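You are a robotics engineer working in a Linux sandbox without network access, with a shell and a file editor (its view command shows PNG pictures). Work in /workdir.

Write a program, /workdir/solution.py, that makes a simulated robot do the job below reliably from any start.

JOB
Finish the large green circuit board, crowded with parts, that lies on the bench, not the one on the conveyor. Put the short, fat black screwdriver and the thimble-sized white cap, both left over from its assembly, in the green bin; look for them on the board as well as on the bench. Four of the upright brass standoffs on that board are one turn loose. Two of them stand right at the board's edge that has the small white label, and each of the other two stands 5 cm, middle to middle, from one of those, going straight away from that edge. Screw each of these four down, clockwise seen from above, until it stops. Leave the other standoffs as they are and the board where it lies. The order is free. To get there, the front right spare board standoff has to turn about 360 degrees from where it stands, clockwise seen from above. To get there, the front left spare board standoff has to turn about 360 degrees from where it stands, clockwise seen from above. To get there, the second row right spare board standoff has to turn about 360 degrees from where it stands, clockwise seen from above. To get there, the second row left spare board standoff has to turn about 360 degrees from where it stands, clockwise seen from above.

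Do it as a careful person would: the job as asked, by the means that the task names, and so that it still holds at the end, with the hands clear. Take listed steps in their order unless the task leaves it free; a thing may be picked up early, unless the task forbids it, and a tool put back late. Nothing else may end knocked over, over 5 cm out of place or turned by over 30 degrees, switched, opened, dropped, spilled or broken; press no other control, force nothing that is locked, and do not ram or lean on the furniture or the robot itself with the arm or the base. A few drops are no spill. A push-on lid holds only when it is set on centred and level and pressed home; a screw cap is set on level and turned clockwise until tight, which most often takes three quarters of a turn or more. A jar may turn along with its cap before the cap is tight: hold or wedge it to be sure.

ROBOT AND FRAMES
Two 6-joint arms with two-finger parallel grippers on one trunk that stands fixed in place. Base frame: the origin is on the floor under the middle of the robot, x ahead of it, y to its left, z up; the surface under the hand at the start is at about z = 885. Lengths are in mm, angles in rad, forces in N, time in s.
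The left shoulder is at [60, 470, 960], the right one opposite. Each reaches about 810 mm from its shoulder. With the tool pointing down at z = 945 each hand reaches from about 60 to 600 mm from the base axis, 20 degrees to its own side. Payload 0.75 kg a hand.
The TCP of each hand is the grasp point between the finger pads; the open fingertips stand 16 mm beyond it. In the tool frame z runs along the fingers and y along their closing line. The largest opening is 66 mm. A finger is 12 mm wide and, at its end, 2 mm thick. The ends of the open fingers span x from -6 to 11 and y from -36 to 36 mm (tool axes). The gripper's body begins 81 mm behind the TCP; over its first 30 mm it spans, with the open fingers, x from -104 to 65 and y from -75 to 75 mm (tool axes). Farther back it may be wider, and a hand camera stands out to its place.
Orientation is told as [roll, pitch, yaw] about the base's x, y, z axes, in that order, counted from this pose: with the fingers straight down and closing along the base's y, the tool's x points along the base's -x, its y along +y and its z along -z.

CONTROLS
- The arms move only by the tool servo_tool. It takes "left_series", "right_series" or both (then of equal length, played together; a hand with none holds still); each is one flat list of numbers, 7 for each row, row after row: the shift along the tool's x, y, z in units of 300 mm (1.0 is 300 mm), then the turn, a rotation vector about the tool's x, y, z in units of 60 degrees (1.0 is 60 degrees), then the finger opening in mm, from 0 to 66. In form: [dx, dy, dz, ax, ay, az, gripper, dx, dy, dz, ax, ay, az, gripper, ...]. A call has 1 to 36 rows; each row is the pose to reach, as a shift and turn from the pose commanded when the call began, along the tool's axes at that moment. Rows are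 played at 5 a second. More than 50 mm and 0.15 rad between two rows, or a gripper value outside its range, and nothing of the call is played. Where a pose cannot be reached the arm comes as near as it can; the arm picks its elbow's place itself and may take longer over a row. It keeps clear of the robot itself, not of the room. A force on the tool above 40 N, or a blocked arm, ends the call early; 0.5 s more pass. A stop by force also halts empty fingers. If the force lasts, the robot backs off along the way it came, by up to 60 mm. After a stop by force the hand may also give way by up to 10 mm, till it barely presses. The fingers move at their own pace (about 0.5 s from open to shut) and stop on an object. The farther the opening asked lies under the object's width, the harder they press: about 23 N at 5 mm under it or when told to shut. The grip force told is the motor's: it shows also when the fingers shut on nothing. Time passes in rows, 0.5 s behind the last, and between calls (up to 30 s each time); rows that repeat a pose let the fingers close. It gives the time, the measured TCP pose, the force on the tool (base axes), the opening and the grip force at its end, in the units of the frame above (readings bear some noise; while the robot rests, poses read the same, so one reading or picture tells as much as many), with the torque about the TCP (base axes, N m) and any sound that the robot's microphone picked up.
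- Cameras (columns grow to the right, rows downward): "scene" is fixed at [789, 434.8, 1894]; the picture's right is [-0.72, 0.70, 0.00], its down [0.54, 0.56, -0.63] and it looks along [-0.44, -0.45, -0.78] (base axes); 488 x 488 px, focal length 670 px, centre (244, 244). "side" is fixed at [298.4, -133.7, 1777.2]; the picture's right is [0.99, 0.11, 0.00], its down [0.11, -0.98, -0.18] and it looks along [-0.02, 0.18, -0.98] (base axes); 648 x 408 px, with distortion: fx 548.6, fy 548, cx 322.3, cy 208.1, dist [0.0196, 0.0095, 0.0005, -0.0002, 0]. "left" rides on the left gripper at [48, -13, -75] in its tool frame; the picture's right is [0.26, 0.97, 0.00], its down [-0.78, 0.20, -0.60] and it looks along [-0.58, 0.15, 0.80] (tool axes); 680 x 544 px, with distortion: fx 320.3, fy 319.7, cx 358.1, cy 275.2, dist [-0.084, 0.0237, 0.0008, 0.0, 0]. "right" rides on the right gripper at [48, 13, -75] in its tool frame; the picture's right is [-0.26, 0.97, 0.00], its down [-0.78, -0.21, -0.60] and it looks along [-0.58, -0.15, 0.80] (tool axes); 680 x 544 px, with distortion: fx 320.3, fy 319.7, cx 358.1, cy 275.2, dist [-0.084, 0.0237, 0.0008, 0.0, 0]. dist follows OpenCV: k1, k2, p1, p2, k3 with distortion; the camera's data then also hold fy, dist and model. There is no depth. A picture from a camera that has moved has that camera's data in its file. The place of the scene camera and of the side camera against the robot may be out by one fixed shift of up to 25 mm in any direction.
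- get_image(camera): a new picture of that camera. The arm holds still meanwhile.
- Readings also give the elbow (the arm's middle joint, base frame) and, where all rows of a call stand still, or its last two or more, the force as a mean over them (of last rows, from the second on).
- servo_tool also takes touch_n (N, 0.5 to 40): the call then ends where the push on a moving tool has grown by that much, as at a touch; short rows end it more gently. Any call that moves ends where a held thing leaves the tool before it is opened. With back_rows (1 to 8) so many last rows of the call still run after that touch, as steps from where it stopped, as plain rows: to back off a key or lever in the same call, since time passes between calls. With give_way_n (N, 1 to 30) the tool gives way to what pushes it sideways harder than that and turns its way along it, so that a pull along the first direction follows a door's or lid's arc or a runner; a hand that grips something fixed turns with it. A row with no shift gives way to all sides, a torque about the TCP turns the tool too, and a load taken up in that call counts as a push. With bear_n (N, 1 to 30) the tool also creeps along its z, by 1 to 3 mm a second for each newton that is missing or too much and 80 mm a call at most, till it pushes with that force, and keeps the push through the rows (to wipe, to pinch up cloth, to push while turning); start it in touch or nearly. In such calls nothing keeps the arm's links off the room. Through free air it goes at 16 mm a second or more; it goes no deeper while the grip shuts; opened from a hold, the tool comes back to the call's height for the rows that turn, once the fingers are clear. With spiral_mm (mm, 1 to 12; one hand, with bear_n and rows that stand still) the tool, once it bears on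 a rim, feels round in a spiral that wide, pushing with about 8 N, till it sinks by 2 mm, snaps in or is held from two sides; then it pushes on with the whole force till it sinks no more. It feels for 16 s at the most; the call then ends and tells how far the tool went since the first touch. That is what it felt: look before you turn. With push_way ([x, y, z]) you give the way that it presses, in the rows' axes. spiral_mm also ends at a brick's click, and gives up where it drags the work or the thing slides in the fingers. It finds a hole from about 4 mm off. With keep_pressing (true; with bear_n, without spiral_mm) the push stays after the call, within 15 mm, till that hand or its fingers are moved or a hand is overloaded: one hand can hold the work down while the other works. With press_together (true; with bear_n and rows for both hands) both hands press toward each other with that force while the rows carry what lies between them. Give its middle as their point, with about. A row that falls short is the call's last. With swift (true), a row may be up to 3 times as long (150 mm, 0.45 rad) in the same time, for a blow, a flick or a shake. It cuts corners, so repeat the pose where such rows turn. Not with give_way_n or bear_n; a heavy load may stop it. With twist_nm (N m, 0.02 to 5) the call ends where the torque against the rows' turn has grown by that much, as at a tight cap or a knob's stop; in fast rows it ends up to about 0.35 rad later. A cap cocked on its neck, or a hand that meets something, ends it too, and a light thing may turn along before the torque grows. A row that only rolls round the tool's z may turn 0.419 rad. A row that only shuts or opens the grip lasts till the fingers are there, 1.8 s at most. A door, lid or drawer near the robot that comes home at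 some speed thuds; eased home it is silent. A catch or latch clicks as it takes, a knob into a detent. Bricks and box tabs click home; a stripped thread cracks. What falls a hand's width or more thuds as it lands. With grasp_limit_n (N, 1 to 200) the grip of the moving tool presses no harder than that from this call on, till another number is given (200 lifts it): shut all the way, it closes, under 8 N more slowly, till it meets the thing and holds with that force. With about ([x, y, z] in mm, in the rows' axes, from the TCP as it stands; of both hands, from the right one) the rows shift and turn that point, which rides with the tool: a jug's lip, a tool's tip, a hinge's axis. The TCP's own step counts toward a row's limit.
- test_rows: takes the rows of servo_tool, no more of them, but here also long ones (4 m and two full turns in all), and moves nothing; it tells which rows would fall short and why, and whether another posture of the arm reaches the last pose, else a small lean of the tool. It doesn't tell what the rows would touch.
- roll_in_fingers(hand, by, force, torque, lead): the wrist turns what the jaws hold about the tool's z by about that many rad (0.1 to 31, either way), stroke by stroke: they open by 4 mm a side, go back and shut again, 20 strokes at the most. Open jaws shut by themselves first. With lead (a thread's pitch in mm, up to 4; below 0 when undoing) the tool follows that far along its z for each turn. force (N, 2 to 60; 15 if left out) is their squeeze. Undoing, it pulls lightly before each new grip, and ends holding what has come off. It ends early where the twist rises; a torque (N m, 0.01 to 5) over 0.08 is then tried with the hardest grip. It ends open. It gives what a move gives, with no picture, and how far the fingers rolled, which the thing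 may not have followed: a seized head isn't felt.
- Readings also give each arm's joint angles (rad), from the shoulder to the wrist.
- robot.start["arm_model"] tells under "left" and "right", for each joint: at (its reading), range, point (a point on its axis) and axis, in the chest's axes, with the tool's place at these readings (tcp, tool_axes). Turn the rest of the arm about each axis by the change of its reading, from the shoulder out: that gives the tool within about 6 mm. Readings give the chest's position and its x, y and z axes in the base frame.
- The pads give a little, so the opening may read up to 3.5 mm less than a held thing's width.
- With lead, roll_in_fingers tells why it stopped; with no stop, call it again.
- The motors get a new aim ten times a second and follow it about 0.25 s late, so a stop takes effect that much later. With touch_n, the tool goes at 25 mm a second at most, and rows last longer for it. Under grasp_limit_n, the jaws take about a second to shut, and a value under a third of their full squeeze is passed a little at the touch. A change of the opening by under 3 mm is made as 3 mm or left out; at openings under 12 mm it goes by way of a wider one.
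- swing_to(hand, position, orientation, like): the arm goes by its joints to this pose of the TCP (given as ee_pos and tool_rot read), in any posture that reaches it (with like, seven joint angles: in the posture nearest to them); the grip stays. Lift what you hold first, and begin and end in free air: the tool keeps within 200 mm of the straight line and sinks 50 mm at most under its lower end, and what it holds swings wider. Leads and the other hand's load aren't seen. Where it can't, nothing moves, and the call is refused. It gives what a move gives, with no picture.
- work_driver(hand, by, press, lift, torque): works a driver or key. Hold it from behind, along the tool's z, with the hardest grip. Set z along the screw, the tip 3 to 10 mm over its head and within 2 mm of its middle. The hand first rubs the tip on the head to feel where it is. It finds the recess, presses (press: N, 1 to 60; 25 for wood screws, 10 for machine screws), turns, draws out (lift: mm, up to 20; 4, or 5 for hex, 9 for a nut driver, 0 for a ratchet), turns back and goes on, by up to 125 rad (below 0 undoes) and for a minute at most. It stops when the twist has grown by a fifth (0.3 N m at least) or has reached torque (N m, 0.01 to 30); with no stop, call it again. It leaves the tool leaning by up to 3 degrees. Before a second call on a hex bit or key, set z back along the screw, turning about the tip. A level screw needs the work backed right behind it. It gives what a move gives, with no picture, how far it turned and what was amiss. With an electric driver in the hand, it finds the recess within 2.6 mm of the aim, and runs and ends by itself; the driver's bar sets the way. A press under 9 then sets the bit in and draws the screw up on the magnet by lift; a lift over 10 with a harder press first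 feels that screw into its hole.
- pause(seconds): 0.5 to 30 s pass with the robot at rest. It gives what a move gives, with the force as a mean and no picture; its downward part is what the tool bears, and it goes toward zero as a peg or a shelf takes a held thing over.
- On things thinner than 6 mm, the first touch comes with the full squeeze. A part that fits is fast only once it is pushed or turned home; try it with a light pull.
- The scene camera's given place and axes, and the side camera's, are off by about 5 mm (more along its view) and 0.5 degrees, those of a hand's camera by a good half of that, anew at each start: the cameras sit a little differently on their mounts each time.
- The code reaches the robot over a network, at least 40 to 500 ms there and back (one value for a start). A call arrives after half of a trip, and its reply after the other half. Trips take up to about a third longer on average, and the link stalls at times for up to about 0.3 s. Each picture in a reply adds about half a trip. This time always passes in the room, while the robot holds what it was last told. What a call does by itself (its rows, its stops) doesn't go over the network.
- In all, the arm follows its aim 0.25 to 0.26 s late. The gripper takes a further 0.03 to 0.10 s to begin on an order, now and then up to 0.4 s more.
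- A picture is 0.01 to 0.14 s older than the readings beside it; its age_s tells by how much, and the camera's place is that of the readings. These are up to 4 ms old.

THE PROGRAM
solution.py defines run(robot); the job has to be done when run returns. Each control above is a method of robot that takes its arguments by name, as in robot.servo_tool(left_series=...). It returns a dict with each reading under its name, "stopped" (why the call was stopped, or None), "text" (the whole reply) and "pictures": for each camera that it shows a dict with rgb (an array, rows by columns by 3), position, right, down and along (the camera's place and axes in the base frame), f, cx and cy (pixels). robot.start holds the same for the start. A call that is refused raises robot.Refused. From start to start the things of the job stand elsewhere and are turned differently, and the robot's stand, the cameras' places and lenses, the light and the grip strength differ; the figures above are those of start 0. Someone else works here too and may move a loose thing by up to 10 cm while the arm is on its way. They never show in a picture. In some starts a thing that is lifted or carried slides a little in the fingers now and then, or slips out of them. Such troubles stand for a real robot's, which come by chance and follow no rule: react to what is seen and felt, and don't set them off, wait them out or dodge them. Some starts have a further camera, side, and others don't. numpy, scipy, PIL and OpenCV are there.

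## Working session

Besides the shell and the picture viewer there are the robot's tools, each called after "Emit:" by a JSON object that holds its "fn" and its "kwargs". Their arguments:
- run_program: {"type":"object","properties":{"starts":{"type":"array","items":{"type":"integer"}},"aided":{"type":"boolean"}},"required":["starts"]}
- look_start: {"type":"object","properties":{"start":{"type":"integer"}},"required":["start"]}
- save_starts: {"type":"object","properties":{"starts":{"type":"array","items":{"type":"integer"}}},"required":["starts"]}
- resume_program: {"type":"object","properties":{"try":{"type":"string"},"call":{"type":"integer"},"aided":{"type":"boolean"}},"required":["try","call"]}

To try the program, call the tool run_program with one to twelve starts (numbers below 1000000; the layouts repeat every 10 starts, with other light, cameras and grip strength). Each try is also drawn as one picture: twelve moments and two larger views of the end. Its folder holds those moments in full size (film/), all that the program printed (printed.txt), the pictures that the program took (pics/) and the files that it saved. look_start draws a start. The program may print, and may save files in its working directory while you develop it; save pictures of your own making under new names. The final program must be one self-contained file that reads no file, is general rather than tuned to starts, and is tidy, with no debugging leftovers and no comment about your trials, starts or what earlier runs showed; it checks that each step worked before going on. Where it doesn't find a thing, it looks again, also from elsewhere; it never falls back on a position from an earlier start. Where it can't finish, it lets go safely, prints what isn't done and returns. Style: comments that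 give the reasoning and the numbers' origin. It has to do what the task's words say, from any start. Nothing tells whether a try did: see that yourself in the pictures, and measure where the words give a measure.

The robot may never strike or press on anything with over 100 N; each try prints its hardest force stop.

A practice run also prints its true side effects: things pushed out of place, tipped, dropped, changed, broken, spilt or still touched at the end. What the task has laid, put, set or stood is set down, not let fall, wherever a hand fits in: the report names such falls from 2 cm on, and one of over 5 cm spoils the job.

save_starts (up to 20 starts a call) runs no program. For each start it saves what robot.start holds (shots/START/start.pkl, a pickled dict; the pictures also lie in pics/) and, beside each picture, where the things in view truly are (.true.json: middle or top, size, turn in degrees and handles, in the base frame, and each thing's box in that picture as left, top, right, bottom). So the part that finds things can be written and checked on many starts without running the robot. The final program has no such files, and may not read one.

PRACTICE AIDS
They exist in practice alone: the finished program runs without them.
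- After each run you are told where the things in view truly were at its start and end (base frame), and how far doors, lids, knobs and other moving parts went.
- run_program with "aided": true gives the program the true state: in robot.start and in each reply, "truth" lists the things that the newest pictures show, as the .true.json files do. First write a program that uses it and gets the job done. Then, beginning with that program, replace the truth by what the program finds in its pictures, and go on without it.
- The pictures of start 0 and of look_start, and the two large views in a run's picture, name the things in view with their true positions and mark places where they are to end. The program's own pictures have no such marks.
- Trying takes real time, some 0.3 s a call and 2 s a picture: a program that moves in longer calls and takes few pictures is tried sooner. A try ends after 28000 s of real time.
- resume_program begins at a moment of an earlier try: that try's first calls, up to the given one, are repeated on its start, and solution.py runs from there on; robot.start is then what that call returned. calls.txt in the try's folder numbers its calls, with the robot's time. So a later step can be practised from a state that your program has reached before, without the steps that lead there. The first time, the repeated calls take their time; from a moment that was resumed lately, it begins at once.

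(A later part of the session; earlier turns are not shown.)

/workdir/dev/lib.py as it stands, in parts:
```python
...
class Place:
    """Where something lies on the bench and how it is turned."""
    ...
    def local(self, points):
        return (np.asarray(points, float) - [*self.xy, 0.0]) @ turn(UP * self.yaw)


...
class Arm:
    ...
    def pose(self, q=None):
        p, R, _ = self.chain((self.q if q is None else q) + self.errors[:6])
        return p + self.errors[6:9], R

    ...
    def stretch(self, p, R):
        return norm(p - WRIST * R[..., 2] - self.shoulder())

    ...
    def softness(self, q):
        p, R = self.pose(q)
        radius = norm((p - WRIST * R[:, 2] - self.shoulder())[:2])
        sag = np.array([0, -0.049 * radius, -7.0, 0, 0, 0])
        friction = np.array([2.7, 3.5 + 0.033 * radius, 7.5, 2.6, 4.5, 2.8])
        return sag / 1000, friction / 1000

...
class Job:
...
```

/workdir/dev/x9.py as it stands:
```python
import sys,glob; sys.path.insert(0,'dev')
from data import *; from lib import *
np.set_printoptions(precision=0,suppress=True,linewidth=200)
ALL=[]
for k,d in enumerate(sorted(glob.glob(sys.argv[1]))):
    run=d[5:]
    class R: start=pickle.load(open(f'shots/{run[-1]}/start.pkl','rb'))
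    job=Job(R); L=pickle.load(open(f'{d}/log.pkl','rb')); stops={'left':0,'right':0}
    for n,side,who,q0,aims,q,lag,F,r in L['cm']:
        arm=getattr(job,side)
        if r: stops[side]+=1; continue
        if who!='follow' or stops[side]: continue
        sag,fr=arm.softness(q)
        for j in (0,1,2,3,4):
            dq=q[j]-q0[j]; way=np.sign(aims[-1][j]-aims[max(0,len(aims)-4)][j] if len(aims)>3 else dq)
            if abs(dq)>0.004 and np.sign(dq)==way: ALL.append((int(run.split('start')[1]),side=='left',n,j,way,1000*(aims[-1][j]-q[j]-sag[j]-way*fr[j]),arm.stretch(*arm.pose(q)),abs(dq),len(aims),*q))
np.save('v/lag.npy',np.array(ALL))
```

Emit:
{"fn": "run_program", "kwargs": {"starts": [52,65,60,54,58,53], "aided": true}}

```text
start 52: the program ran to its end; ended at 515 s after 325 calls; force stops 0; side effects: none; picture: runs/018_start52/film.png
truly, at the start (base frame, mm): stubby screwdriver middle [460.0, 70.0, 903.0], turned -90.0 degrees; green pass bin top [384.0, -114.0, 888.0], turned -92.0 degrees; front right spare board standoff middle [311.0, -8.0, 903.0], turned to 1080.0 degrees (shut 0.0, open 1440.0); front left spare board standoff middle [314.0, 147.0, 903.0], turned to 1080.0 degrees (shut 0.0, open 1440.0); second row right spare board standoff middle [364.0, -6.0, 903.0], turned to 1080.0 degrees (shut 0.0, open 1440.0); second row left spare board standoff middle [364.0, 152.0, 903.0], turned to 1080.0 degrees (shut 0.0, open 1440.0); white dust cap middle [523.0, -93.0, 894.0], turned 19.0 degrees; left edge near spare board standoff middle [406.0, 208.0, 902.0], turned to 1440.0 degrees (shut 0.0, open 1440.0); third row left spare board standoff middle [414.0, 150.0, 902.0], turned to 1440.0 degrees (shut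 0.0, open 1440.0); second row middle spare board standoff middle [341.0, 64.0, 902.0], turned to 1440.0 degrees (shut 0.0, open 1440.0); green pass bin middle [384.0, -116.0, 907.0], turned -92.0 degrees; left edge far spare board standoff middle [447.0, 208.0, 902.0], turned to 1440.0 degrees (shut 0.0, open 1440.0); spare circuit board middle [430.0, 100.0, 902.0], turned -90.0 degrees; third row right spare board standoff middle [418.0, 64.0, 902.0], turned to 1440.0 degrees (shut 0.0, open 1440.0); rear left spare board standoff middle [529.0, 143.0, 902.0], turned to 1440.0 degrees (shut 0.0, open 1440.0); rear right spare board standoff middle [532.0, -8.0, 902.0], turned to 1440.0 degrees (shut 0.0, open 1440.0)
truly, at the end (base frame, mm): stubby screwdriver middle [384.0, -107.0, 904.0], turned -89.0 degrees; green pass bin top [384.0, -114.0, 888.0], turned -92.0 degrees; front right spare board standoff middle [310.0, -8.0, 902.0], turned to 1440.0 degrees (shut 0.0, open 1440.0); front left spare board standoff middle [313.0, 147.0, 902.0], turned to 1440.0 degrees (shut 0.0, open 1440.0); second row right spare board standoff middle [363.0, -6.0, 902.0], turned to 1440.0 degrees (shut 0.0, open 1440.0); second row left spare board standoff middle [363.0, 152.0, 902.0], turned to 1440.0 degrees (shut 0.0, open 1440.0); white dust cap middle [407.0, -144.0, 897.0], turned -27.0 degrees; left edge near spare board standoff middle [405.0, 208.0, 902.0], turned to 1440.0 degrees (shut 0.0, open 1440.0); green pass bin middle [384.0, -116.0, 907.0], turned -92.0 degrees; third row left spare board standoff middle [414.0, 150.0, 902.0], turned to 1440.0 degrees (shut 0.0, open 1440.0); second row middle spare board standoff middle [340.0, 64.0, 902.0], turned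 to 1440.0 degrees (shut 0.0, open 1440.0); spare circuit board middle [429.0, 100.0, 902.0], turned -90.0 degrees; third row right spare board standoff middle [417.0, 64.0, 902.0], turned to 1440.0 degrees (shut 0.0, open 1440.0); amber standoff driver middle [623.0, 380.0, 913.0], turned 180.0 degrees; driver spindle middle [605.0, 494.0, 916.0], slid to -0.0 (shut 0.0, open 8.0); hexagon socket middle [605.0, 519.0, 916.0], turned to 0.0 degrees (shut 0.0, open 360.0)
truly, parts that move: front right spare board standoff turns from 0 (shut) to 1440 (open) degrees: 1080 at the start, 1080 to 1440 on the way, 1440 at the end; front left spare board standoff turns from 0 (shut) to 1440 (open) degrees: 1080 at the start, 1080 to 1440 on the way, 1440 at the end; second row right spare board standoff turns from 0 (shut) to 1440 (open) degrees: 1080 at the start, 1080 to 1440 on the way, 1440 at the end; second row left spare board standoff turns from 0 (shut) to 1440 (open) degrees: 1080 at the start, 1079.6 to 1440 on the way, 1440 at the end; left edge near spare board standoff turns from 0 (shut) to 1440 (open) degrees: 1440 at the start, 1440 to 1440 on the way, 1440 at the end; third row left spare board standoff turns from 0 (shut) to 1440 (open) degrees: 1440 at the start, 1440 to 1440 on the way, 1440 at the end; second row middle spare board standoff turns from 0 (shut) to 1440 (open) degrees: 1440 at the start, 1440 to 1440 on the way, 1440 at the end; left edge far spare board standoff turns from 0 (shut) to 1440 (open) degrees: 1440 at the start, 1440 to 1440 on the way, 1440 at the end
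cal 29; cal 31; front right 1440.0 1 4; second row right 1440.0 2 5; front left 1440.0 -2 -1;    mv driver 461 70 903 t 0;second row left 1440.0 1 -0;    mv driver 383 -100 962 t 14;
   scr left w34 b4 p15 -> [387 -82] p30 t15   mv driver 384 -107 904 t 0;   mv st cap 408 -144 948 t 1;
   cap right w17 b4 p15 -> [ 411 -148] p15 t0   mv st cap 407 -144 897 t 0;All four standoffs are tight; the screwdriver and the cap are in the bin.
cpu 30

start 65: the program ran to its end; ended at 805 s after 437 calls; force stops 0; side effects: none; picture: runs/018_start65/film.png
truly, at the start (base frame, mm): stubby screwdriver middle [410.0, 120.0, 903.0], turned -90.0 degrees; green pass bin top [338.0, -101.0, 888.0], turned -60.0 degrees; front right spare board standoff middle [261.0, 42.0, 903.0], turned to 1080.0 degrees (shut 0.0, open 1440.0); front left spare board standoff middle [264.0, 197.0, 903.0], turned to 1080.0 degrees (shut 0.0, open 1440.0); second row right spare board standoff middle [314.0, 44.0, 903.0], turned to 1080.0 degrees (shut 0.0, open 1440.0); second row left spare board standoff middle [314.0, 202.0, 903.0], turned to 1080.0 degrees (shut 0.0, open 1440.0); white dust cap middle [452.0, 3.0, 894.0], turned -89.0 degrees; green pass bin middle [339.0, -102.0, 907.0], turned -60.0 degrees; second row middle spare board standoff middle [291.0, 114.0, 902.0], turned to 1440.0 degrees (shut 0.0, open 1440.0); third row left spare board standoff middle [364.0, 200.0, 902.0], turned to 1440.0 degrees (shut 0.0, open 1440.0); third row right spare board standoff middle [368.0, 114.0, 902.0], turned to 1440.0 degrees (shut 0.0, open 1440.0); spare circuit board middle [380.0, 150.0, 902.0], turned -90.0 degrees; left edge near spare board standoff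 middle [356.0, 258.0, 902.0], turned to 1440.0 degrees (shut 0.0, open 1440.0); left edge far spare board standoff middle [397.0, 258.0, 902.0], turned to 1440.0 degrees (shut 0.0, open 1440.0); rear left spare board standoff middle [479.0, 193.0, 902.0], turned to 1440.0 degrees (shut 0.0, open 1440.0); rear right spare board standoff middle [482.0, 42.0, 902.0], turned to 1440.0 degrees (shut 0.0, open 1440.0)
truly, at the end (base frame, mm): stubby screwdriver middle [337.0, -98.0, 904.0], turned -63.0 degrees; green pass bin top [338.0, -101.0, 888.0], turned -59.0 degrees; front right spare board standoff middle [265.0, 45.0, 902.0], turned to 1440.0 degrees (shut 0.0, open 1440.0); front left spare board standoff middle [271.0, 199.0, 902.0], turned to 1440.0 degrees (shut 0.0, open 1440.0); second row right spare board standoff middle [318.0, 45.0, 902.0], turned to 1440.0 degrees (shut 0.0, open 1440.0); second row left spare board standoff middle [321.0, 203.0, 902.0], turned to 1440.0 degrees (shut 0.0, open 1440.0); white dust cap middle [378.0, -120.0, 897.0], turned -136.0 degrees; left edge near spare board standoff middle [364.0, 259.0, 902.0], turned to 1440.0 degrees (shut 0.0, open 1440.0); left edge far spare board standoff middle [405.0, 258.0, 902.0], turned to 1440.0 degrees (shut 0.0, open 1440.0); third row left spare board standoff middle [371.0, 201.0, 902.0], turned to 1440.0 degrees (shut 0.0, open 1440.0); second row middle spare board standoff middle [296.0, 116.0, 902.0], turned to 1440.0 degrees (shut 0.0, open 1440.0); spare circuit board middle [386.0, 150.0, 902.0], turned -91.0 degrees; third row right spare board standoff middle [373.0, 114.0, 902.0], turned to 1440.0 degrees (shut 0.0, open 1440.0); rear left spare board standoff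 middle [486.0, 192.0, 902.0], turned to 1440.0 degrees (shut 0.0, open 1440.0); green pass bin middle [339.0, -102.0, 907.0], turned -59.0 degrees; amber standoff driver middle [573.0, 430.0, 913.0], turned -180.0 degrees
truly, parts that move: front right spare board standoff turns from 0 (shut) to 1440 (open) degrees: 1080 at the start, 1080 to 1440 on the way, 1440 at the end; front left spare board standoff turns from 0 (shut) to 1440 (open) degrees: 1080 at the start, 1080 to 1440 on the way, 1440 at the end; second row right spare board standoff turns from 0 (shut) to 1440 (open) degrees: 1080 at the start, 1079.8 to 1440 on the way, 1440 at the end; second row left spare board standoff turns from 0 (shut) to 1440 (open) degrees: 1080 at the start, 1079.9 to 1440 on the way, 1440 at the end; second row middle spare board standoff turns from 0 (shut) to 1440 (open) degrees: 1440 at the start, 1440 to 1440 on the way, 1440 at the end; third row left spare board standoff turns from 0 (shut) to 1440 (open) degrees: 1440 at the start, 1440 to 1440 on the way, 1440 at the end; third row right spare board standoff turns from 0 (shut) to 1440 (open) degrees: 1440 at the start, 1440 to 1440 on the way, 1440 at the end; left edge near spare board standoff turns from 0 (shut) to 1440 (open) degrees: 1440 at the start, 1440 to 1440 on the way, 1440 at the end
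cal 30; cal 29; front right 1440.0 -5 -6; second row right 1440.0 -2 -0;    ease stroke left 204 [ 2.8  1.1 -0. ] pitch 0
front left 1440.0 -7 -7;    ease straddle left 254 [2.7 1.9 0.1] pitch 0
   ease stroke left 295 [ 1.5  2.3 -0.4] pitch 0
   mv driver 417 120 903 t 0;second row left 1440.0 -5 -2;    ease pick left 388 [ 2.5 -0.8  3.3] pitch 4
   mv driver 331 -89 967 t 20;
   scr left w34 b2 p5 -> [322 -42] p21 t20   mv driver 336 -99 904 t 0;   mv st cap 377 -121 950 t 0;
   cap right w17 b4 p18 -> [376 -93] p18 t0   mv st cap 378 -120 897 t 0;All four standoffs are tight; the screwdriver and the cap are in the bin.
cpu 39

start 60: the program ran to its end; ended at 797 s after 538 calls; force stops 0; side effects: none; picture: runs/018_start60/film.png
truly, at the start (base frame, mm): stubby screwdriver middle [460.0, 70.0, 903.0], turned -90.0 degrees; green pass bin top [353.0, -125.0, 888.0], turned 13.0 degrees; front right spare board standoff middle [311.0, -8.0, 903.0], turned to 1080.0 degrees (shut 0.0, open 1440.0); front left spare board standoff middle [314.0, 147.0, 903.0], turned to 1080.0 degrees (shut 0.0, open 1440.0); second row right spare board standoff middle [364.0, -6.0, 903.0], turned to 1080.0 degrees (shut 0.0, open 1440.0); second row left spare board standoff middle [364.0, 152.0, 903.0], turned to 1080.0 degrees (shut 0.0, open 1440.0); white dust cap middle [493.0, -75.0, 894.0], turned 72.0 degrees; green pass bin middle [354.0, -125.0, 907.0], turned 13.0 degrees; left edge near spare board standoff middle [406.0, 208.0, 902.0], turned to 1440.0 degrees (shut 0.0, open 1440.0); third row left spare board standoff middle [414.0, 150.0, 902.0], turned to 1440.0 degrees (shut 0.0, open 1440.0); second row middle spare board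 standoff middle [341.0, 64.0, 902.0], turned to 1440.0 degrees (shut 0.0, open 1440.0); left edge far spare board standoff middle [447.0, 208.0, 902.0], turned to 1440.0 degrees (shut 0.0, open 1440.0); spare circuit board middle [430.0, 100.0, 902.0], turned -90.0 degrees; third row right spare board standoff middle [418.0, 64.0, 902.0], turned to 1440.0 degrees (shut 0.0, open 1440.0); rear left spare board standoff middle [529.0, 143.0, 902.0], turned to 1440.0 degrees (shut 0.0, open 1440.0); rear right spare board standoff middle [532.0, -8.0, 902.0], turned to 1440.0 degrees (shut 0.0, open 1440.0)
truly, at the end (base frame, mm): stubby screwdriver middle [379.0, -122.0, 904.0], turned 13.0 degrees; green pass bin top [353.0, -125.0, 888.0], turned 13.0 degrees; front right spare board standoff middle [305.0, -1.0, 902.0], turned to 1440.0 degrees (shut 0.0, open 1440.0); front left spare board standoff middle [313.0, 153.0, 902.0], turned to 1440.0 degrees (shut 0.0, open 1440.0); second row right spare board standoff middle [358.0, -2.0, 902.0], turned to 1440.0 degrees (shut 0.0, open 1440.0); second row left spare board standoff middle [363.0, 156.0, 902.0], turned to 1440.0 degrees (shut 0.0, open 1440.0); white dust cap middle [303.0, -136.0, 897.0], turned -125.0 degrees; left edge near spare board standoff middle [407.0, 211.0, 902.0], turned to 1440.0 degrees (shut 0.0, open 1440.0); left edge far spare board standoff middle [448.0, 210.0, 902.0], turned to 1440.0 degrees (shut 0.0, open 1440.0); green pass bin middle [355.0, -125.0, 907.0], turned 13.0 degrees; third row left spare board standoff middle [413.0, 153.0, 902.0], turned to 1440.0 degrees (shut 0.0, open 1440.0); second row middle spare board standoff middle [337.0, 69.0, 902.0], turned to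 1440.0 degrees (shut 0.0, open 1440.0); spare circuit board middle [427.0, 102.0, 902.0], turned -92.0 degrees; third row right spare board standoff middle [414.0, 67.0, 902.0], turned to 1440.0 degrees (shut 0.0, open 1440.0); rear left spare board standoff middle [528.0, 142.0, 902.0], turned to 1440.0 degrees (shut 0.0, open 1440.0); amber standoff driver middle [623.0, 380.0, 913.0], turned 180.0 degrees
truly, parts that move: front right spare board standoff turns from 0 (shut) to 1440 (open) degrees: 1080 at the start, 1080 to 1440 on the way, 1440 at the end; front left spare board standoff turns from 0 (shut) to 1440 (open) degrees: 1080 at the start, 1080 to 1440 on the way, 1440 at the end; second row right spare board standoff turns from 0 (shut) to 1440 (open) degrees: 1080 at the start, 1080 to 1440 on the way, 1440 at the end; second row left spare board standoff turns from 0 (shut) to 1440 (open) degrees: 1080 at the start, 1080 to 1440 on the way, 1440 at the end; left edge near spare board standoff turns from 0 (shut) to 1440 (open) degrees: 1440 at the start, 1440 to 1440 on the way, 1440 at the end; third row left spare board standoff turns from 0 (shut) to 1440 (open) degrees: 1440 at the start, 1440 to 1440 on the way, 1440 at the end; second row middle spare board standoff turns from 0 (shut) to 1440 (open) degrees: 1440 at the start, 1440 to 1440 on the way, 1440 at the end; left edge far spare board standoff turns from 0 (shut) to 1440 (open) degrees: 1440 at the start, 1440 to 1440 on the way, 1440 at the end
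cal 33; cal 21; front right 1440.0 -2 -5;    ease stroke right 184 [2.  2.8 8.9] pitch 5
second row right 1080.0;    TROUBLE the standoff was not held through the stroke
   ease straddle right 204 [0.5 1.2 8.7] pitch 5
   ease stroke right 233 [1.7 2.1 8.7] pitch 5
second row right 1439.2;    TROUBLE the standoff was not held through the stroke
   ease straddle right 254 [0.4 1.2 2.8] pitch 5
   ease straddle right 271 [0.4 1.9 2.4] pitch 5
   ease stroke right 294 [1.5 2.  7.1] pitch 5
second row right 1440.0 1;    TROUBLE the standoff was not held through the stroke
second row right 1440.0 1 2; front left 1440.0 -7 -6; second row left 1440.0 -5 1;    none screwdriver 453   TROUBLE the screwdriver is no longer where it was
   ease pick right 482 [1.  0.5 3.2] pitch 42
   mv driver 371 -123 971 t 23;
   scr right w35 b6 p44 -> [ 344 -117] p21 t22   mv driver 379 -122 904 t 0;   mv st cap 495 -139 894 t 0;   mv st cap 496 -161 894 t 0;   mv st cap 302 -138 950 t 1;
   cap right w17 b3 p0 -> [ 292 -125] p0 t0   mv st cap 303 -136 897 t 0;All four standoffs are tight; the screwdriver and the cap are in the bin.
cpu 34

start 54: the program ran to its end; ended at 587 s after 387 calls; force stops 0; side effects: none; picture: runs/018_start54/film.png
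truly, at the start (base frame, mm): stubby screwdriver middle [460.0, 120.0, 903.0], turned -90.0 degrees; green pass bin top [426.0, -162.0, 888.0], turned -156.0 degrees; front right spare board standoff middle [311.0, 42.0, 903.0], turned to 1080.0 degrees (shut 0.0, open 1440.0); front left spare board standoff middle [314.0, 197.0, 903.0], turned to 1080.0 degrees (shut 0.0, open 1440.0); second row right spare board standoff middle [364.0, 44.0, 903.0], turned to 1080.0 degrees (shut 0.0, open 1440.0); second row left spare board standoff middle [364.0, 202.0, 903.0], turned to 1080.0 degrees (shut 0.0, open 1440.0); white dust cap middle [478.0, 4.0, 894.0], turned -76.0 degrees; left edge near spare board standoff middle [406.0, 258.0, 902.0], turned to 1440.0 degrees (shut 0.0, open 1440.0); third row left spare board standoff middle [414.0, 200.0, 902.0], turned to 1440.0 degrees (shut 0.0, open 1440.0); left edge far spare board standoff middle [447.0, 258.0, 902.0], turned to 1440.0 degrees (shut 0.0, open 1440.0); second row middle spare board standoff middle [341.0, 114.0, 902.0], turned to 1440.0 degrees (shut 0.0, open 1440.0); spare circuit board middle [430.0, 150.0, 902.0], turned -90.0 degrees; green pass bin middle [425.0, -163.0, 907.0], turned -156.0 degrees; third row right spare board standoff middle [418.0, 114.0, 902.0], turned to 1440.0 degrees (shut 0.0, open 1440.0); rear left spare board standoff middle [529.0, 193.0, 902.0], turned to 1440.0 degrees (shut 0.0, open 1440.0); rear right spare board standoff middle [532.0, 42.0, 902.0], turned to 1440.0 degrees (shut 0.0, open 1440.0)
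truly, at the end (base frame, mm): stubby screwdriver middle [442.0, -155.0, 904.0], turned -155.0 degrees; green pass bin top [426.0, -162.0, 888.0], turned -156.0 degrees; front right spare board standoff middle [314.0, 44.0, 902.0], turned to 1440.0 degrees (shut 0.0, open 1440.0); front left spare board standoff middle [319.0, 199.0, 902.0], turned to 1440.0 degrees (shut 0.0, open 1440.0); second row right spare board standoff middle [367.0, 45.0, 902.0], turned to 1440.0 degrees (shut 0.0, open 1440.0); second row left spare board standoff middle [369.0, 203.0, 902.0], turned to 1440.0 degrees (shut 0.0, open 1440.0); white dust cap middle [410.0, -200.0, 897.0], turned 162.0 degrees; left edge near spare board standoff middle [411.0, 259.0, 902.0], turned to 1440.0 degrees (shut 0.0, open 1440.0); left edge far spare board standoff middle [452.0, 258.0, 902.0], turned to 1440.0 degrees (shut 0.0, open 1440.0); third row left spare board standoff middle [419.0, 201.0, 902.0], turned to 1440.0 degrees (shut 0.0, open 1440.0); second row middle spare board standoff middle [345.0, 115.0, 902.0], turned to 1440.0 degrees (shut 0.0, open 1440.0); spare circuit board middle [434.0, 150.0, 902.0], turned -91.0 degrees; green pass bin middle [425.0, -163.0, 907.0], turned -156.0 degrees; third row right spare board standoff middle [422.0, 115.0, 902.0], turned to 1440.0 degrees (shut 0.0, open 1440.0); rear left spare board standoff middle [533.0, 193.0, 902.0], turned to 1440.0 degrees (shut 0.0, open 1440.0); amber standoff driver middle [623.0, 430.0, 913.0], turned -180.0 degrees
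truly, parts that move: front right spare board standoff turns from 0 (shut) to 1440 (open) degrees: 1080 at the start, 1080 to 1440 on the way, 1440 at the end; front left spare board standoff turns from 0 (shut) to 1440 (open) degrees: 1080 at the start, 1080 to 1440 on the way, 1440 at the end; second row right spare board standoff turns from 0 (shut) to 1440 (open) degrees: 1080 at the start, 1079.9 to 1440 on the way, 1440 at the end; second row left spare board standoff turns from 0 (shut) to 1440 (open) degrees: 1080 at the start, 1079.8 to 1440 on the way, 1440 at the end; left edge near spare board standoff turns from 0 (shut) to 1440 (open) degrees: 1440 at the start, 1440 to 1440 on the way, 1440 at the end; third row left spare board standoff turns from 0 (shut) to 1440 (open) degrees: 1440 at the start, 1440 to 1440 on the way, 1440 at the end; left edge far spare board standoff turns from 0 (shut) to 1440 (open) degrees: 1440 at the start, 1440 to 1440 on the way, 1440 at the end; second row middle spare board standoff turns from 0 (shut) to 1440 (open) degrees: 1440 at the start, 1440 to 1440 on the way, 1440 at the end
cal 28; cal 27; front right 1440.0 2 3; second row right 1440.0 5 3; front left 1440.0 5 3;    mv driver 464 120 903 t 0;second row left 1440.0 2 0;    none screwdriver 293
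   scr left w34 b8 p0 -> [326 -20] p0 t0   mv driver 311 -28 901 t 0;   mv driver 443 -157 958 t 1;
   scr right w34 b11 p0 -> [ 487 -143] p0 t0   mv driver 442 -155 904 t 0;   mv st cap 409 -199 950 t 8;
   cap right w17 b2 p24 -> [ 440 -196] p15 t9   mv st cap 410 -200 897 t 0;All four standoffs are tight; the screwdriver and the cap are in the bin.
cpu 39

start 58: the program ran to its end; ended at 570 s after 343 calls; force stops 0; side effects: none; picture: runs/018_start58/film.png
truly, at the start (base frame, mm): stubby screwdriver middle [460.0, 20.0, 903.0], turned -90.0 degrees; green pass bin top [331.0, -285.0, 888.0], turned -87.0 degrees; front right spare board standoff middle [311.0, -58.0, 903.0], turned to 1080.0 degrees (shut 0.0, open 1440.0); front left spare board standoff middle [314.0, 97.0, 903.0], turned to 1080.0 degrees (shut 0.0, open 1440.0); second row right spare board standoff middle [364.0, -56.0, 903.0], turned to 1080.0 degrees (shut 0.0, open 1440.0); second row left spare board standoff middle [364.0, 102.0, 903.0], turned to 1080.0 degrees (shut 0.0, open 1440.0); white dust cap middle [520.0, -214.0, 894.0], turned 2.0 degrees; second row middle spare board standoff middle [341.0, 14.0, 902.0], turned to 1440.0 degrees (shut 0.0, open 1440.0); third row left spare board standoff middle [414.0, 100.0, 902.0], turned to 1440.0 degrees (shut 0.0, open 1440.0); left edge near spare board standoff middle [406.0, 158.0, 902.0], turned to 1440.0 degrees (shut 0.0, open 1440.0); third row right spare board standoff middle [418.0, 14.0, 902.0], turned to 1440.0 degrees (shut 0.0, open 1440.0); spare circuit board middle [430.0, 50.0, 902.0], turned -90.0 degrees; left edge far spare board standoff middle [447.0, 158.0, 902.0],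 turned to 1440.0 degrees (shut 0.0, open 1440.0); green pass bin middle [331.0, -287.0, 907.0], turned -87.0 degrees; rear left spare board standoff middle [529.0, 93.0, 902.0], turned to 1440.0 degrees (shut 0.0, open 1440.0); rear right spare board standoff middle [532.0, -58.0, 902.0], turned to 1440.0 degrees (shut 0.0, open 1440.0)
truly, at the end (base frame, mm): stubby screwdriver middle [327.0, -262.0, 904.0], turned 85.0 degrees; green pass bin top [331.0, -285.0, 888.0], turned -87.0 degrees; front right spare board standoff middle [311.0, -53.0, 902.0], turned to 1440.0 degrees (shut 0.0, open 1440.0); front left spare board standoff middle [316.0, 101.0, 902.0], turned to 1440.0 degrees (shut 0.0, open 1440.0); second row right spare board standoff middle [364.0, -52.0, 902.0], turned to 1440.0 degrees (shut 0.0, open 1440.0); second row left spare board standoff middle [366.0, 106.0, 902.0], turned to 1440.0 degrees (shut 0.0, open 1440.0); white dust cap middle [331.0, -327.0, 897.0], turned 70.0 degrees; green pass bin middle [331.0, -287.0, 907.0], turned -87.0 degrees; left edge near spare board standoff middle [409.0, 161.0, 902.0], turned to 1440.0 degrees (shut 0.0, open 1440.0); left edge far spare board standoff middle [450.0, 161.0, 902.0], turned to 1440.0 degrees (shut 0.0, open 1440.0); third row left spare board standoff middle [416.0, 103.0, 902.0], turned to 1440.0 degrees (shut 0.0, open 1440.0); amber standoff driver middle [623.0, 330.0, 913.0], turned 180.0 degrees; spare circuit board middle [431.0, 53.0, 902.0], turned -91.0 degrees; second row middle spare board standoff middle [342.0, 18.0, 902.0], turned to 1440.0 degrees (shut 0.0, open 1440.0); rear left spare board standoff middle [531.0, 95.0, 902.0], turned to 1440.0 degrees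 (shut 0.0, open 1440.0); third row right spare board standoff middle [419.0, 17.0, 902.0], turned to 1440.0 degrees (shut 0.0, open 1440.0)
truly, parts that move: front right spare board standoff turns from 0 (shut) to 1440 (open) degrees: 1080 at the start, 1080 to 1440 on the way, 1440 at the end; front left spare board standoff turns from 0 (shut) to 1440 (open) degrees: 1080 at the start, 1080 to 1440 on the way, 1440 at the end; second row right spare board standoff turns from 0 (shut) to 1440 (open) degrees: 1080 at the start, 1080 to 1440 on the way, 1440 at the end; second row left spare board standoff turns from 0 (shut) to 1440 (open) degrees: 1080 at the start, 1079.9 to 1440 on the way, 1440 at the end; second row middle spare board standoff turns from 0 (shut) to 1440 (open) degrees: 1440 at the start, 1440 to 1440 on the way, 1440 at the end; third row left spare board standoff turns from 0 (shut) to 1440 (open) degrees: 1440 at the start, 1440 to 1440 on the way, 1440 at the end; left edge near spare board standoff turns from 0 (shut) to 1440 (open) degrees: 1440 at the start, 1440 to 1440 on the way, 1440 at the end; third row right spare board standoff turns from 0 (shut) to 1440 (open) degrees: 1440 at the start, 1440 to 1440 on the way, 1440 at the end
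cal 35; cal 34; front right 1440.0 5 5; second row right 1440.0 4 0; front left 1440.0 3 1; second row left 1440.0 4 4;    none screwdriver 261   mv driver 477 -5 903 t 0;   ease pick right 289 [-0.9  2.1  6.9] pitch 40
   mv driver 327 -270 962 t 17;
   scr right w33 b2 p41 -> [ 345 -313] p27 t13   mv driver 327 -262 904 t 0;   mv st cap 331 -329 949 t 0;
   cap right w17 b6 p0 -> [ 354 -350] p0 t0   mv st cap 331 -327 897 t 0;All four standoffs are tight; the screwdriver and the cap are in the bin.
cpu 25

start 53: the program ran to its end; ended at 598 s after 347 calls; force stops 0; side effects: none; picture: runs/018_start53/film.png
truly, at the start (base frame, mm): stubby screwdriver middle [410.0, 20.0, 903.0], turned -90.0 degrees; green pass bin top [282.0, -257.0, 888.0], turned 111.0 degrees; front right spare board standoff middle [261.0, -58.0, 903.0], turned to 1080.0 degrees (shut 0.0, open 1440.0); front left spare board standoff middle [264.0, 97.0, 903.0], turned to 1080.0 degrees (shut 0.0, open 1440.0); second row right spare board standoff middle [314.0, -56.0, 903.0], turned to 1080.0 degrees (shut 0.0, open 1440.0); second row left spare board standoff middle [314.0, 102.0, 903.0], turned to 1080.0 degrees (shut 0.0, open 1440.0); white dust cap middle [472.0, -130.0, 894.0], turned 65.0 degrees; second row middle spare board standoff middle [291.0, 14.0, 902.0], turned to 1440.0 degrees (shut 0.0, open 1440.0); third row left spare board standoff middle [364.0, 100.0, 902.0], turned to 1440.0 degrees (shut 0.0, open 1440.0); left edge near spare board standoff middle [356.0, 158.0, 902.0], turned to 1440.0 degrees (shut 0.0, open 1440.0); spare circuit board middle [380.0, 50.0, 902.0], turned -90.0 degrees; green pass bin middle [281.0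, -256.0, 907.0], turned 111.0 degrees; third row right spare board standoff middle [368.0, 14.0, 902.0], turned to 1440.0 degrees (shut 0.0, open 1440.0); left edge far spare board standoff middle [397.0, 158.0, 902.0], turned to 1440.0 degrees (shut 0.0, open 1440.0); rear left spare board standoff middle [479.0, 93.0, 902.0], turned to 1440.0 degrees (shut 0.0, open 1440.0); rear right spare board standoff middle [482.0, -58.0, 902.0], turned to 1440.0 degrees (shut 0.0, open 1440.0)
truly, at the end (base frame, mm): stubby screwdriver middle [292.0, -279.0, 904.0], turned -67.0 degrees; green pass bin top [282.0, -257.0, 888.0], turned 111.0 degrees; front right spare board standoff middle [262.0, -58.0, 902.0], turned to 1440.0 degrees (shut 0.0, open 1440.0); front left spare board standoff middle [264.0, 96.0, 902.0], turned to 1440.0 degrees (shut 0.0, open 1440.0); second row right spare board standoff middle [315.0, -56.0, 902.0], turned to 1440.0 degrees (shut 0.0, open 1440.0); second row left spare board standoff middle [314.0, 102.0, 902.0], turned to 1440.0 degrees (shut 0.0, open 1440.0); white dust cap middle [268.0, -215.0, 897.0], turned 132.0 degrees; green pass bin middle [282.0, -255.0, 907.0], turned 111.0 degrees; left edge near spare board standoff middle [355.0, 158.0, 902.0], turned to 1440.0 degrees (shut 0.0, open 1440.0); left edge far spare board standoff middle [396.0, 158.0, 902.0], turned to 1440.0 degrees (shut 0.0, open 1440.0); third row left spare board standoff middle [364.0, 100.0, 902.0], turned to 1440.0 degrees (shut 0.0, open 1440.0); amber standoff driver middle [573.0, 330.0, 913.0], turned -180.0 degrees; driver spindle middle [555.0, 445.0, 916.0], slid to -0.0 (shut 0.0, open 8.0); hexagon socket middle [555.0, 469.0, 916.0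], turned to 0.0 degrees (shut 0.0, open 360.0); spare circuit board middle [380.0, 50.0, 902.0], turned -90.0 degrees; rear left spare board standoff middle [479.0, 94.0, 902.0], turned to 1440.0 degrees (shut 0.0, open 1440.0)
truly, parts that move: front right spare board standoff turns from 0 (shut) to 1440 (open) degrees: 1080 at the start, 1080 to 1440 on the way, 1440 at the end; front left spare board standoff turns from 0 (shut) to 1440 (open) degrees: 1080 at the start, 1080 to 1440 on the way, 1440 at the end; second row right spare board standoff turns from 0 (shut) to 1440 (open) degrees: 1080 at the start, 1080 to 1440 on the way, 1440 at the end; second row left spare board standoff turns from 0 (shut) to 1440 (open) degrees: 1080 at the start, 1080 to 1440 on the way, 1440 at the end; second row middle spare board standoff turns from 0 (shut) to 1440 (open) degrees: 1440 at the start, 1440 to 1440 on the way, 1440 at the end; third row left spare board standoff turns from 0 (shut) to 1440 (open) degrees: 1440 at the start, 1440 to 1440 on the way, 1440 at the end; left edge near spare board standoff turns from 0 (shut) to 1440 (open) degrees: 1440 at the start, 1440 to 1440 on the way, 1440 at the end; third row right spare board standoff turns from 0 (shut) to 1440 (open) degrees: 1440 at the start, 1440 to 1440 on the way, 1440 at the end
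cal 33; cal 35; front right 1440.0 0 -1; second row right 1440.0 2 2; front left 1440.0 -2 -4; second row left 1440.0 1 3;    none screwdriver 277   mv driver 290 -273 962 t 15;
   scr right w34 b7 p24 -> [ 285 -258] p9 t15   mv driver 292 -279 904 t 0;   mv st cap 267 -216 948 t 1;
   cap right w17 b3 p1 -> [ 267 -212] p0 t1   mv st cap 268 -215 897 t 0;All four standoffs are tight; the screwdriver and the cap are in the bin.
cpu 27
```

```bash
cd /workdir; cat > dev/w7.py <<'E'
import sys,time; sys.path.insert(0,'dev')
from data import *; from lib import *
np.set_printoptions(precision=0,suppress=True,linewidth=200)
run,a,b=sys.argv[1],int(sys.argv[2]),int(sys.argv[3])
class R: start=pickle.load(open(f'shots/{run[-1]}/start.pkl','rb'))
job=Job(R); L=pickle.load(open(f'runs/{run}/log.pkl','rb')); last={}
f=lambda x:' '.join('%4.0f'%t for t in x)
for n,side,who,q0,aims,q,lag,F,r in L['cm']:
    if a<=n<=b:
        arm=getattr(job,side); v=[v for v in L['views'] if v['side']==side and v['n']<=n][-1]; board=Place(*v['board']); dp=v['pose'][0]-arm.pose(v['q'])[0]
        sag,fr=arm.softness(q); p,Rm=arm.pose(q); p=p+dp; d=aims[-1]-q-sag; J=[1,2,4]
        print(n,who[:3],len(aims),np.round(board.local(p)-[0,0,885],1).tolist(),'daim',f(1000*(aims[-1]-last[side])[J]),'| dq',f(1000*(q-q0)[J]),'| defl',f(1000*d[J]),'| F',f(F),'st %.0f'%arm.stretch(*arm.pose(q)),r and r[:20] or '')
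    last[side]=aims[-1]
E
python dev/w7.py 018_start60 168 204
```

```text
168 rol 8 [-65.3, -105.4, 46.3] daim    0    0    0 | dq   -1    1   -3 | defl    1    9   -6 | F   -1   -2    1 st 568 
169 fol 3 [-65.3, -105.1, 46.4] daim  -27   19  -13 | dq    1   -2    0 | defl  -26   29  -19 | F   16   22    4 st 568 
170 fol 3 [-67.2, -104.6, 43.4] daim   26   -5    7 | dq   -0   11   -9 | defl    0   14   -3 | F    8   12    6 st 567 
171 fol 3 [-67.3, -106.1, 42.9] daim   -0    1   11 | dq   -0    1    5 | defl   -0   14    3 | F    5    6    2 st 567 
172 rel 1 [-67.3, -105.8, 44.6] daim   -0  -14   -3 | dq    1   -7    6 | defl   -1    7   -6 | F    2    2    0 st 568 
173 fol 3 [-66.1, -105.7, 44.5] daim    1    5   -5 | dq    1   -1   -3 | defl   -1   13   -8 | F    2    3    2 st 568 
174 fol 3 [-66.1, -105.3, 43.8] daim    1    4   -1 | dq   -1    4   -6 | defl    1   13   -4 | F    9   13    5 st 567 
175 rel 1 [-65.7, -104.2, 48.3] daim   -1  -13    4 | dq    1  -16   12 | defl   -1   16  -12 | F  -14  -20   -7 st 569 
176 fol 3 [-66.6, -104.4, 45.2] daim    1   13   -3 | dq   -1   12  -10 | defl    1   17   -5 | F   -2   -2   -0 st 568 
177 fol 3 [-67.2, -105.5, 43.6] daim   -1    4    0 | dq   -1    6   -0 | defl    1   15   -5 | F    9   12    4 st 567 
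178 rel 1 [-66.2, -105.3, 46.3] daim   -1  -15    5 | dq    1  -12    9 | defl   -1   12   -9 | F  -11  -19   -6 st 568 
179 fol 3 [-65.9, -104.5, 46.1] daim    1    9   -5 | dq   -0    2   -6 | defl    0   19   -9 | F    9   12    7 st 568 
180 fol 3 [-67.5, -104.7, 44.9] daim   -0    4   -1 | dq    1    3    2 | defl   -1   21  -12 | F  -12  -17   -4 st 568 
181 rel 1 [-66.8, -103.6, 50.2] daim    1  -21   12 | dq   -0  -17   12 | defl    0   17  -12 | F  -14  -21   -6 st 570 
182 fol 3 [-65.9, -103.5, 48.5] daim   -0   17   -8 | dq   -0    6   -9 | defl    0   28  -12 | F   -2   -2    1 st 569 
183 fol 3 [-66.1, -104.1, 46.9] daim   -0    1   -2 | dq    0    4   -2 | defl   -0   25  -11 | F    8   10    6 st 569 
184 rel 1 [-65.6, -103.0, 51.7] daim    0  -25   11 | dq    1  -18   13 | defl   -1   18  -13 | F  -14  -20   -6 st 571 
185 fin 2 [-65.2, -102.4, 52.1] daim    0    0    0 | dq   -0   -1   -2 | defl   -1   19  -11 | F    2    2    3 st 571 
186 fin 2 [-65.1, -102.1, 52.0] daim    0    0    0 | dq   -1    2   -3 | defl   -1   18   -8 | F    0    2    4 st 571 
187 fol 4 [-64.7, -101.5, 78.1] daim   24 -119  104 | dq    6  -97   91 | defl   18   -5    5 | F  -16  -26   -9 st 580 
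188 fol 2 [-68.6, -107.4, 77.9] daim  -72   73  -25 | dq  -21   38   -0 | defl  -32   30  -19 | F   19   28    6 st 576 
189 fin 2 [-68.6, -107.5, 78.0] daim    0    0    0 | dq   -0    0   -0 | defl  -32   29  -19 | F   16   27    6 st 576 
190 fol 2 [-67.6, -106.8, 75.8] daim   -4   15  -19 | dq   -0    8  -13 | defl  -35   36  -25 | F   19   27    5 st 575 
191 fol 4 [-67.2, -107.6, 68.5] daim   -4   27  -27 | dq  -11   45  -41 | defl  -28   18  -10 | F   18   27    5 st 571 
192 fol 4 [-66.1, -108.7, 56.9] daim   57   13  -13 | dq   11   18  -17 | defl   18   13   -6 | F    3    5    7 st 569 
193 fol 3 [-66.0, -107.2, 61.5] daim  -18  -27   18 | dq    2  -18   13 | defl   -2    4   -1 | F  -11  -17   -8 st 571 
194 fol 3 [-67.4, -107.4, 62.0] daim    2    9   -0 | dq   -1   -0    5 | defl    1   13   -6 | F   -3   -6   -1 st 571 
195 fol 3 [-67.6, -107.2, 61.9] daim   -1    7   -5 | dq    1   -1    1 | defl   -1   21  -11 | F    2    2    2 st 571 
196 fol 3 [-67.2, -106.4, 61.0] daim    1    1   -2 | dq   -1    4   -9 | defl    0   17   -5 | F    8   12    6 st 571 
197 fol 3 [-68.0, -108.7, 60.8] daim   -1    2   11 | dq    0   -1   13 | defl   -0   20   -6 | F    1    3    1 st 571 
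198 rel 1 [-67.8, -108.1, 65.1] daim    0  -20    6 | dq    1  -16   13 | defl   -1   16  -13 | F  -14  -20   -8 st 572 
199 fol 3 [-66.9, -107.1, 65.4] daim    1   14  -12 | dq   -1    1   -8 | defl    1   29  -18 | F    1    2    4 st 572 
200 fol 3 [-66.9, -107.1, 65.1] daim   -1    2   -3 | dq   -0    1   -1 | defl   -0   30  -20 | F    2    2    5 st 572 
201 fol 3 [-66.9, -107.3, 64.7] daim   -0    0   -0 | dq    0    1   -0 | defl   -0   29  -20 | F    1    1    3 st 572 
202 fol 3 [-66.9, -107.3, 64.5] daim    0    0    0 | dq    0    1   -1 | defl   -0   28  -19 | F   -1   -0    3 st 572 
203 fol 3 [-66.9, -107.3, 64.2] daim    0    0   -0 | dq    0    1   -1 | defl   -0   27  -18 | F    1    2    4 st 572 
204 rel 1 [-66.9, -106.8, 68.1] daim    0  -27   18 | dq    2  -16   13 | defl   -2   16  -13 | F   -8  -14   -5 st 574 
```

```bash
cd /workdir; python dev/x9.py 'runs/018_start*'; python - <<'E'
import numpy as np
A=np.load('/workdir/v/lag.npy')
for s in (60,58):
    x=A[(A[:,0]==s)&(A[:,1]==0)&(A[:,3]==2)&(A[:,7]<0.06)]
    print(s,' '.join('%d%s%.0f(%.0f)'%(r[2],'-+'[int(r[4]>0)]+':',r[5],r[6]) for r in x))
E
python dev/w7.py 018_start60 118 140
```

```text
60 18-:2(541) 25+:-2(565) 27+:-13(561) 28+:-1(560) 37+:-1(560) 40+:6(559) 41+:7(556) 42+:-7(552) 43-:7(554) 59+:6(554) 62+:4(554) 79+:1(554) 102+:24(576) 104+:15(574) 105+:16(571) 106+:5(571) 111+:6(571) 113+:4(571) 115+:-3(571) 118+:2(570) 119+:9(568) 120+:1(565) 121-:2(566) 128+:9(567) 129-:6(568) 130+:5(567) 135+:16(568) 137+:2(566) 158+:9(566) 161+:2(567) 163+:5(567) 170+:6(567) 176+:10(568) 177+:7(567) 182+:21(569) 183+:18(569) 188+:22(576) 190+:29(575) 191+:10(571) 192+:6(569) 193-:12(571) 196+:10(571) 207+:10(569) 211+:15(570) 212+:9(569) 215+:4(569) 217+:6(570) 218+:1(568) 221-:24(570) 222+:11(570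) 223+:2(569) 224-:8(570) 226+:9(569) 230+:13(570) 232+:20(571) 239+:-1(573) 240+:-0(570) 242+:2(568) 248+:6(570) 249+:1(569) 251+:0(569) 253+:3(569) 256-:5(570) 257+:19(569) 258+:18(567) 262+:3(566) 270+:10(567) 273+:-1(566) 282-:17(568) 283+:6(568) 286+:7(567) 288+:18(569) 292+:15(568) 298+:-3(574) 301+:9(572) 302+:17(571) 303+:7(570) 305+:6(571) 309-:3(571) 310+:-6(567) 311+:-5(566) 312-:6(568) 315+:-9(567) 444-:-2(547) 454-:24(587) 469+:9(585) 470+:16(584) 471+:3(582) 473+:2(581) 475+:2(580) 477+:11(579) 478+:8(579) 479+:6(578) 481+:5(578) 488+:11(535) 489+:11(534) 493-:-1(552) 495-:10(549) 505+:-3(581) 508+:-1(584) 509+:14(579) 511-:-8(582) 512-:3(584) 516+:13(572) 518+:1(560) 526+:5(440) 527+:4(437) 531-:-3(464) 533-:9(548)
58 16+:-7(546) 18+:-2(543) 20-:-1(551) 25+:-4(522) 27+:2(521) 28+:-3(517) 29+:-6(515) 32+:4(516) 33+:-4(511) 45+:-3(510) 46-:2(511) 60+:1(510) 71+:-3(510) 80-:-5(526) 82+:5(552) 84+:7(550) 85+:-8(545) 86+:-9(543) 87-:6(545) 90+:-8(543) 91+:4(542) 93+:-4(541) 99-:-7(541) 137-:1(557) 268-:-10(585) 270+:-19(583) 272-:-15(584) 275-:-7(585) 276+:-18(582) 278+:-5(581) 279-:6(582) 281+:2(581) 282+:-9(579) 283-:-7(581) 284-:3(582) 285+:-1(581) 286+:-1(579) 287+:1(578) 288+:2(577) 296+:-3(415) 301-:-4(432) 303-:-1(456) 317+:-7(546) 318+:-7(544) 319+:-14(543) 324-:0(544) 325+:-2(543) 332+:-1(338) 333+:-3(336) 337-:-6(368) 343-:1(406)
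118 fol 2 [-66.9, -105.4, 54.2] daim   26   16  -19 | dq    8    9  -16 | defl   19    9   -5 | F    4    5    7 st 570 
119 fol 3 [-66.7, -104.9, 46.0] daim   -0   25  -26 | dq    5   18  -23 | defl   14   16   -9 | F    5    5    6 st 568 
120 fol 2 [-68.0, -105.8, 40.0] daim  -40   17  -16 | dq   -2   25  -19 | defl  -23    9   -5 | F   14   20    2 st 565 
121 fol 3 [-67.6, -104.8, 42.4] daim   23  -24   15 | dq    1   -9    5 | defl   -1   -5    4 | F   -2   -3   -2 st 566 
122 rel 1 [-67.6, -104.8, 42.5] daim    1    5   -4 | dq   -0    1   -0 | defl    0   -1    0 | F    3    4    0 st 566 
124 fin 2 [-67.0, -105.6, 42.5] daim    0    0    0 | dq    5   -8    5 | defl   -1    3   -3 | F    3    4    1 st 567 
125 rol 8 [-67.1, -106.0, 42.8] daim    0    0    0 | dq    0   -2    4 | defl   -2    5   -7 | F  -11  -15   -3 st 567 
126 fin 2 [-67.1, -106.0, 42.7] daim    0    0    0 | dq   -0    0   -0 | defl   -2    4   -6 | F   -1   -1   -1 st 567 
127 rol 8 [-65.9, -105.2, 45.4] daim    0    0    0 | dq   -1   -7    1 | defl   -1   11   -7 | F   -6   -9   -3 st 568 
128 fol 2 [-66.6, -105.9, 41.9] daim  -24   15   -9 | dq    1    9   -6 | defl  -26   17  -11 | F   13   19    1 st 567 
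129 fol 3 [-67.2, -104.7, 46.4] daim   26  -27   20 | dq   -3   -9    6 | defl    3   -1    2 | F   -5   -7   -4 st 568 
130 fol 3 [-66.5, -104.9, 44.2] daim   -3   18  -13 | dq    2    4   -6 | defl   -2   13   -4 | F   11   15    6 st 567 
131 fol 3 [-67.9, -107.1, 43.8] daim    2    3   10 | dq    0    0   13 | defl   -0   16   -7 | F   -8  -12   -3 st 567 
132 rel 1 [-67.7, -106.9, 47.6] daim    0  -16    7 | dq    0  -13   13 | defl   -0   13  -13 | F  -14  -18   -6 st 568 
133 fol 3 [-66.5, -104.9, 48.1] daim    0   13  -14 | dq    0   -1  -11 | defl   -0   28  -16 | F    6   10    6 st 569 
134 fol 3 [-66.4, -104.9, 47.7] daim    0    1   -2 | dq    0    1   -1 | defl   -0   28  -17 | F    6   10    5 st 569 
135 fol 3 [-66.6, -105.1, 46.0] daim    0   -0    0 | dq    1    4   -4 | defl   -1   23  -14 | F    8   10    6 st 568 
136 fol 3 [-66.6, -105.3, 45.7] daim    1   -0    0 | dq   -1    3   -2 | defl    1   20  -11 | F    5    6    5 st 568 
137 fol 3 [-67.3, -106.0, 41.1] daim   -1    3   -2 | dq    1   13  -10 | defl   -1    9   -4 | F   10   15    5 st 566 
138 rel 1 [-67.5, -106.4, 41.3] daim    1   -9    4 | dq   -1    0    2 | defl    1   -0   -2 | F  -11  -15   -7 st 566 
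139 fin 2 [-67.4, -106.2, 41.4] daim    0    0    0 | dq   -1    2   -3 | defl    2   -2    1 | F    8   12    5 st 566 
140 rol 8 [-67.2, -106.4, 41.5] daim    0    0    0 | dq    1   -3    3 | defl    0    1   -2 | F   -2   -5    0 st 566 
```

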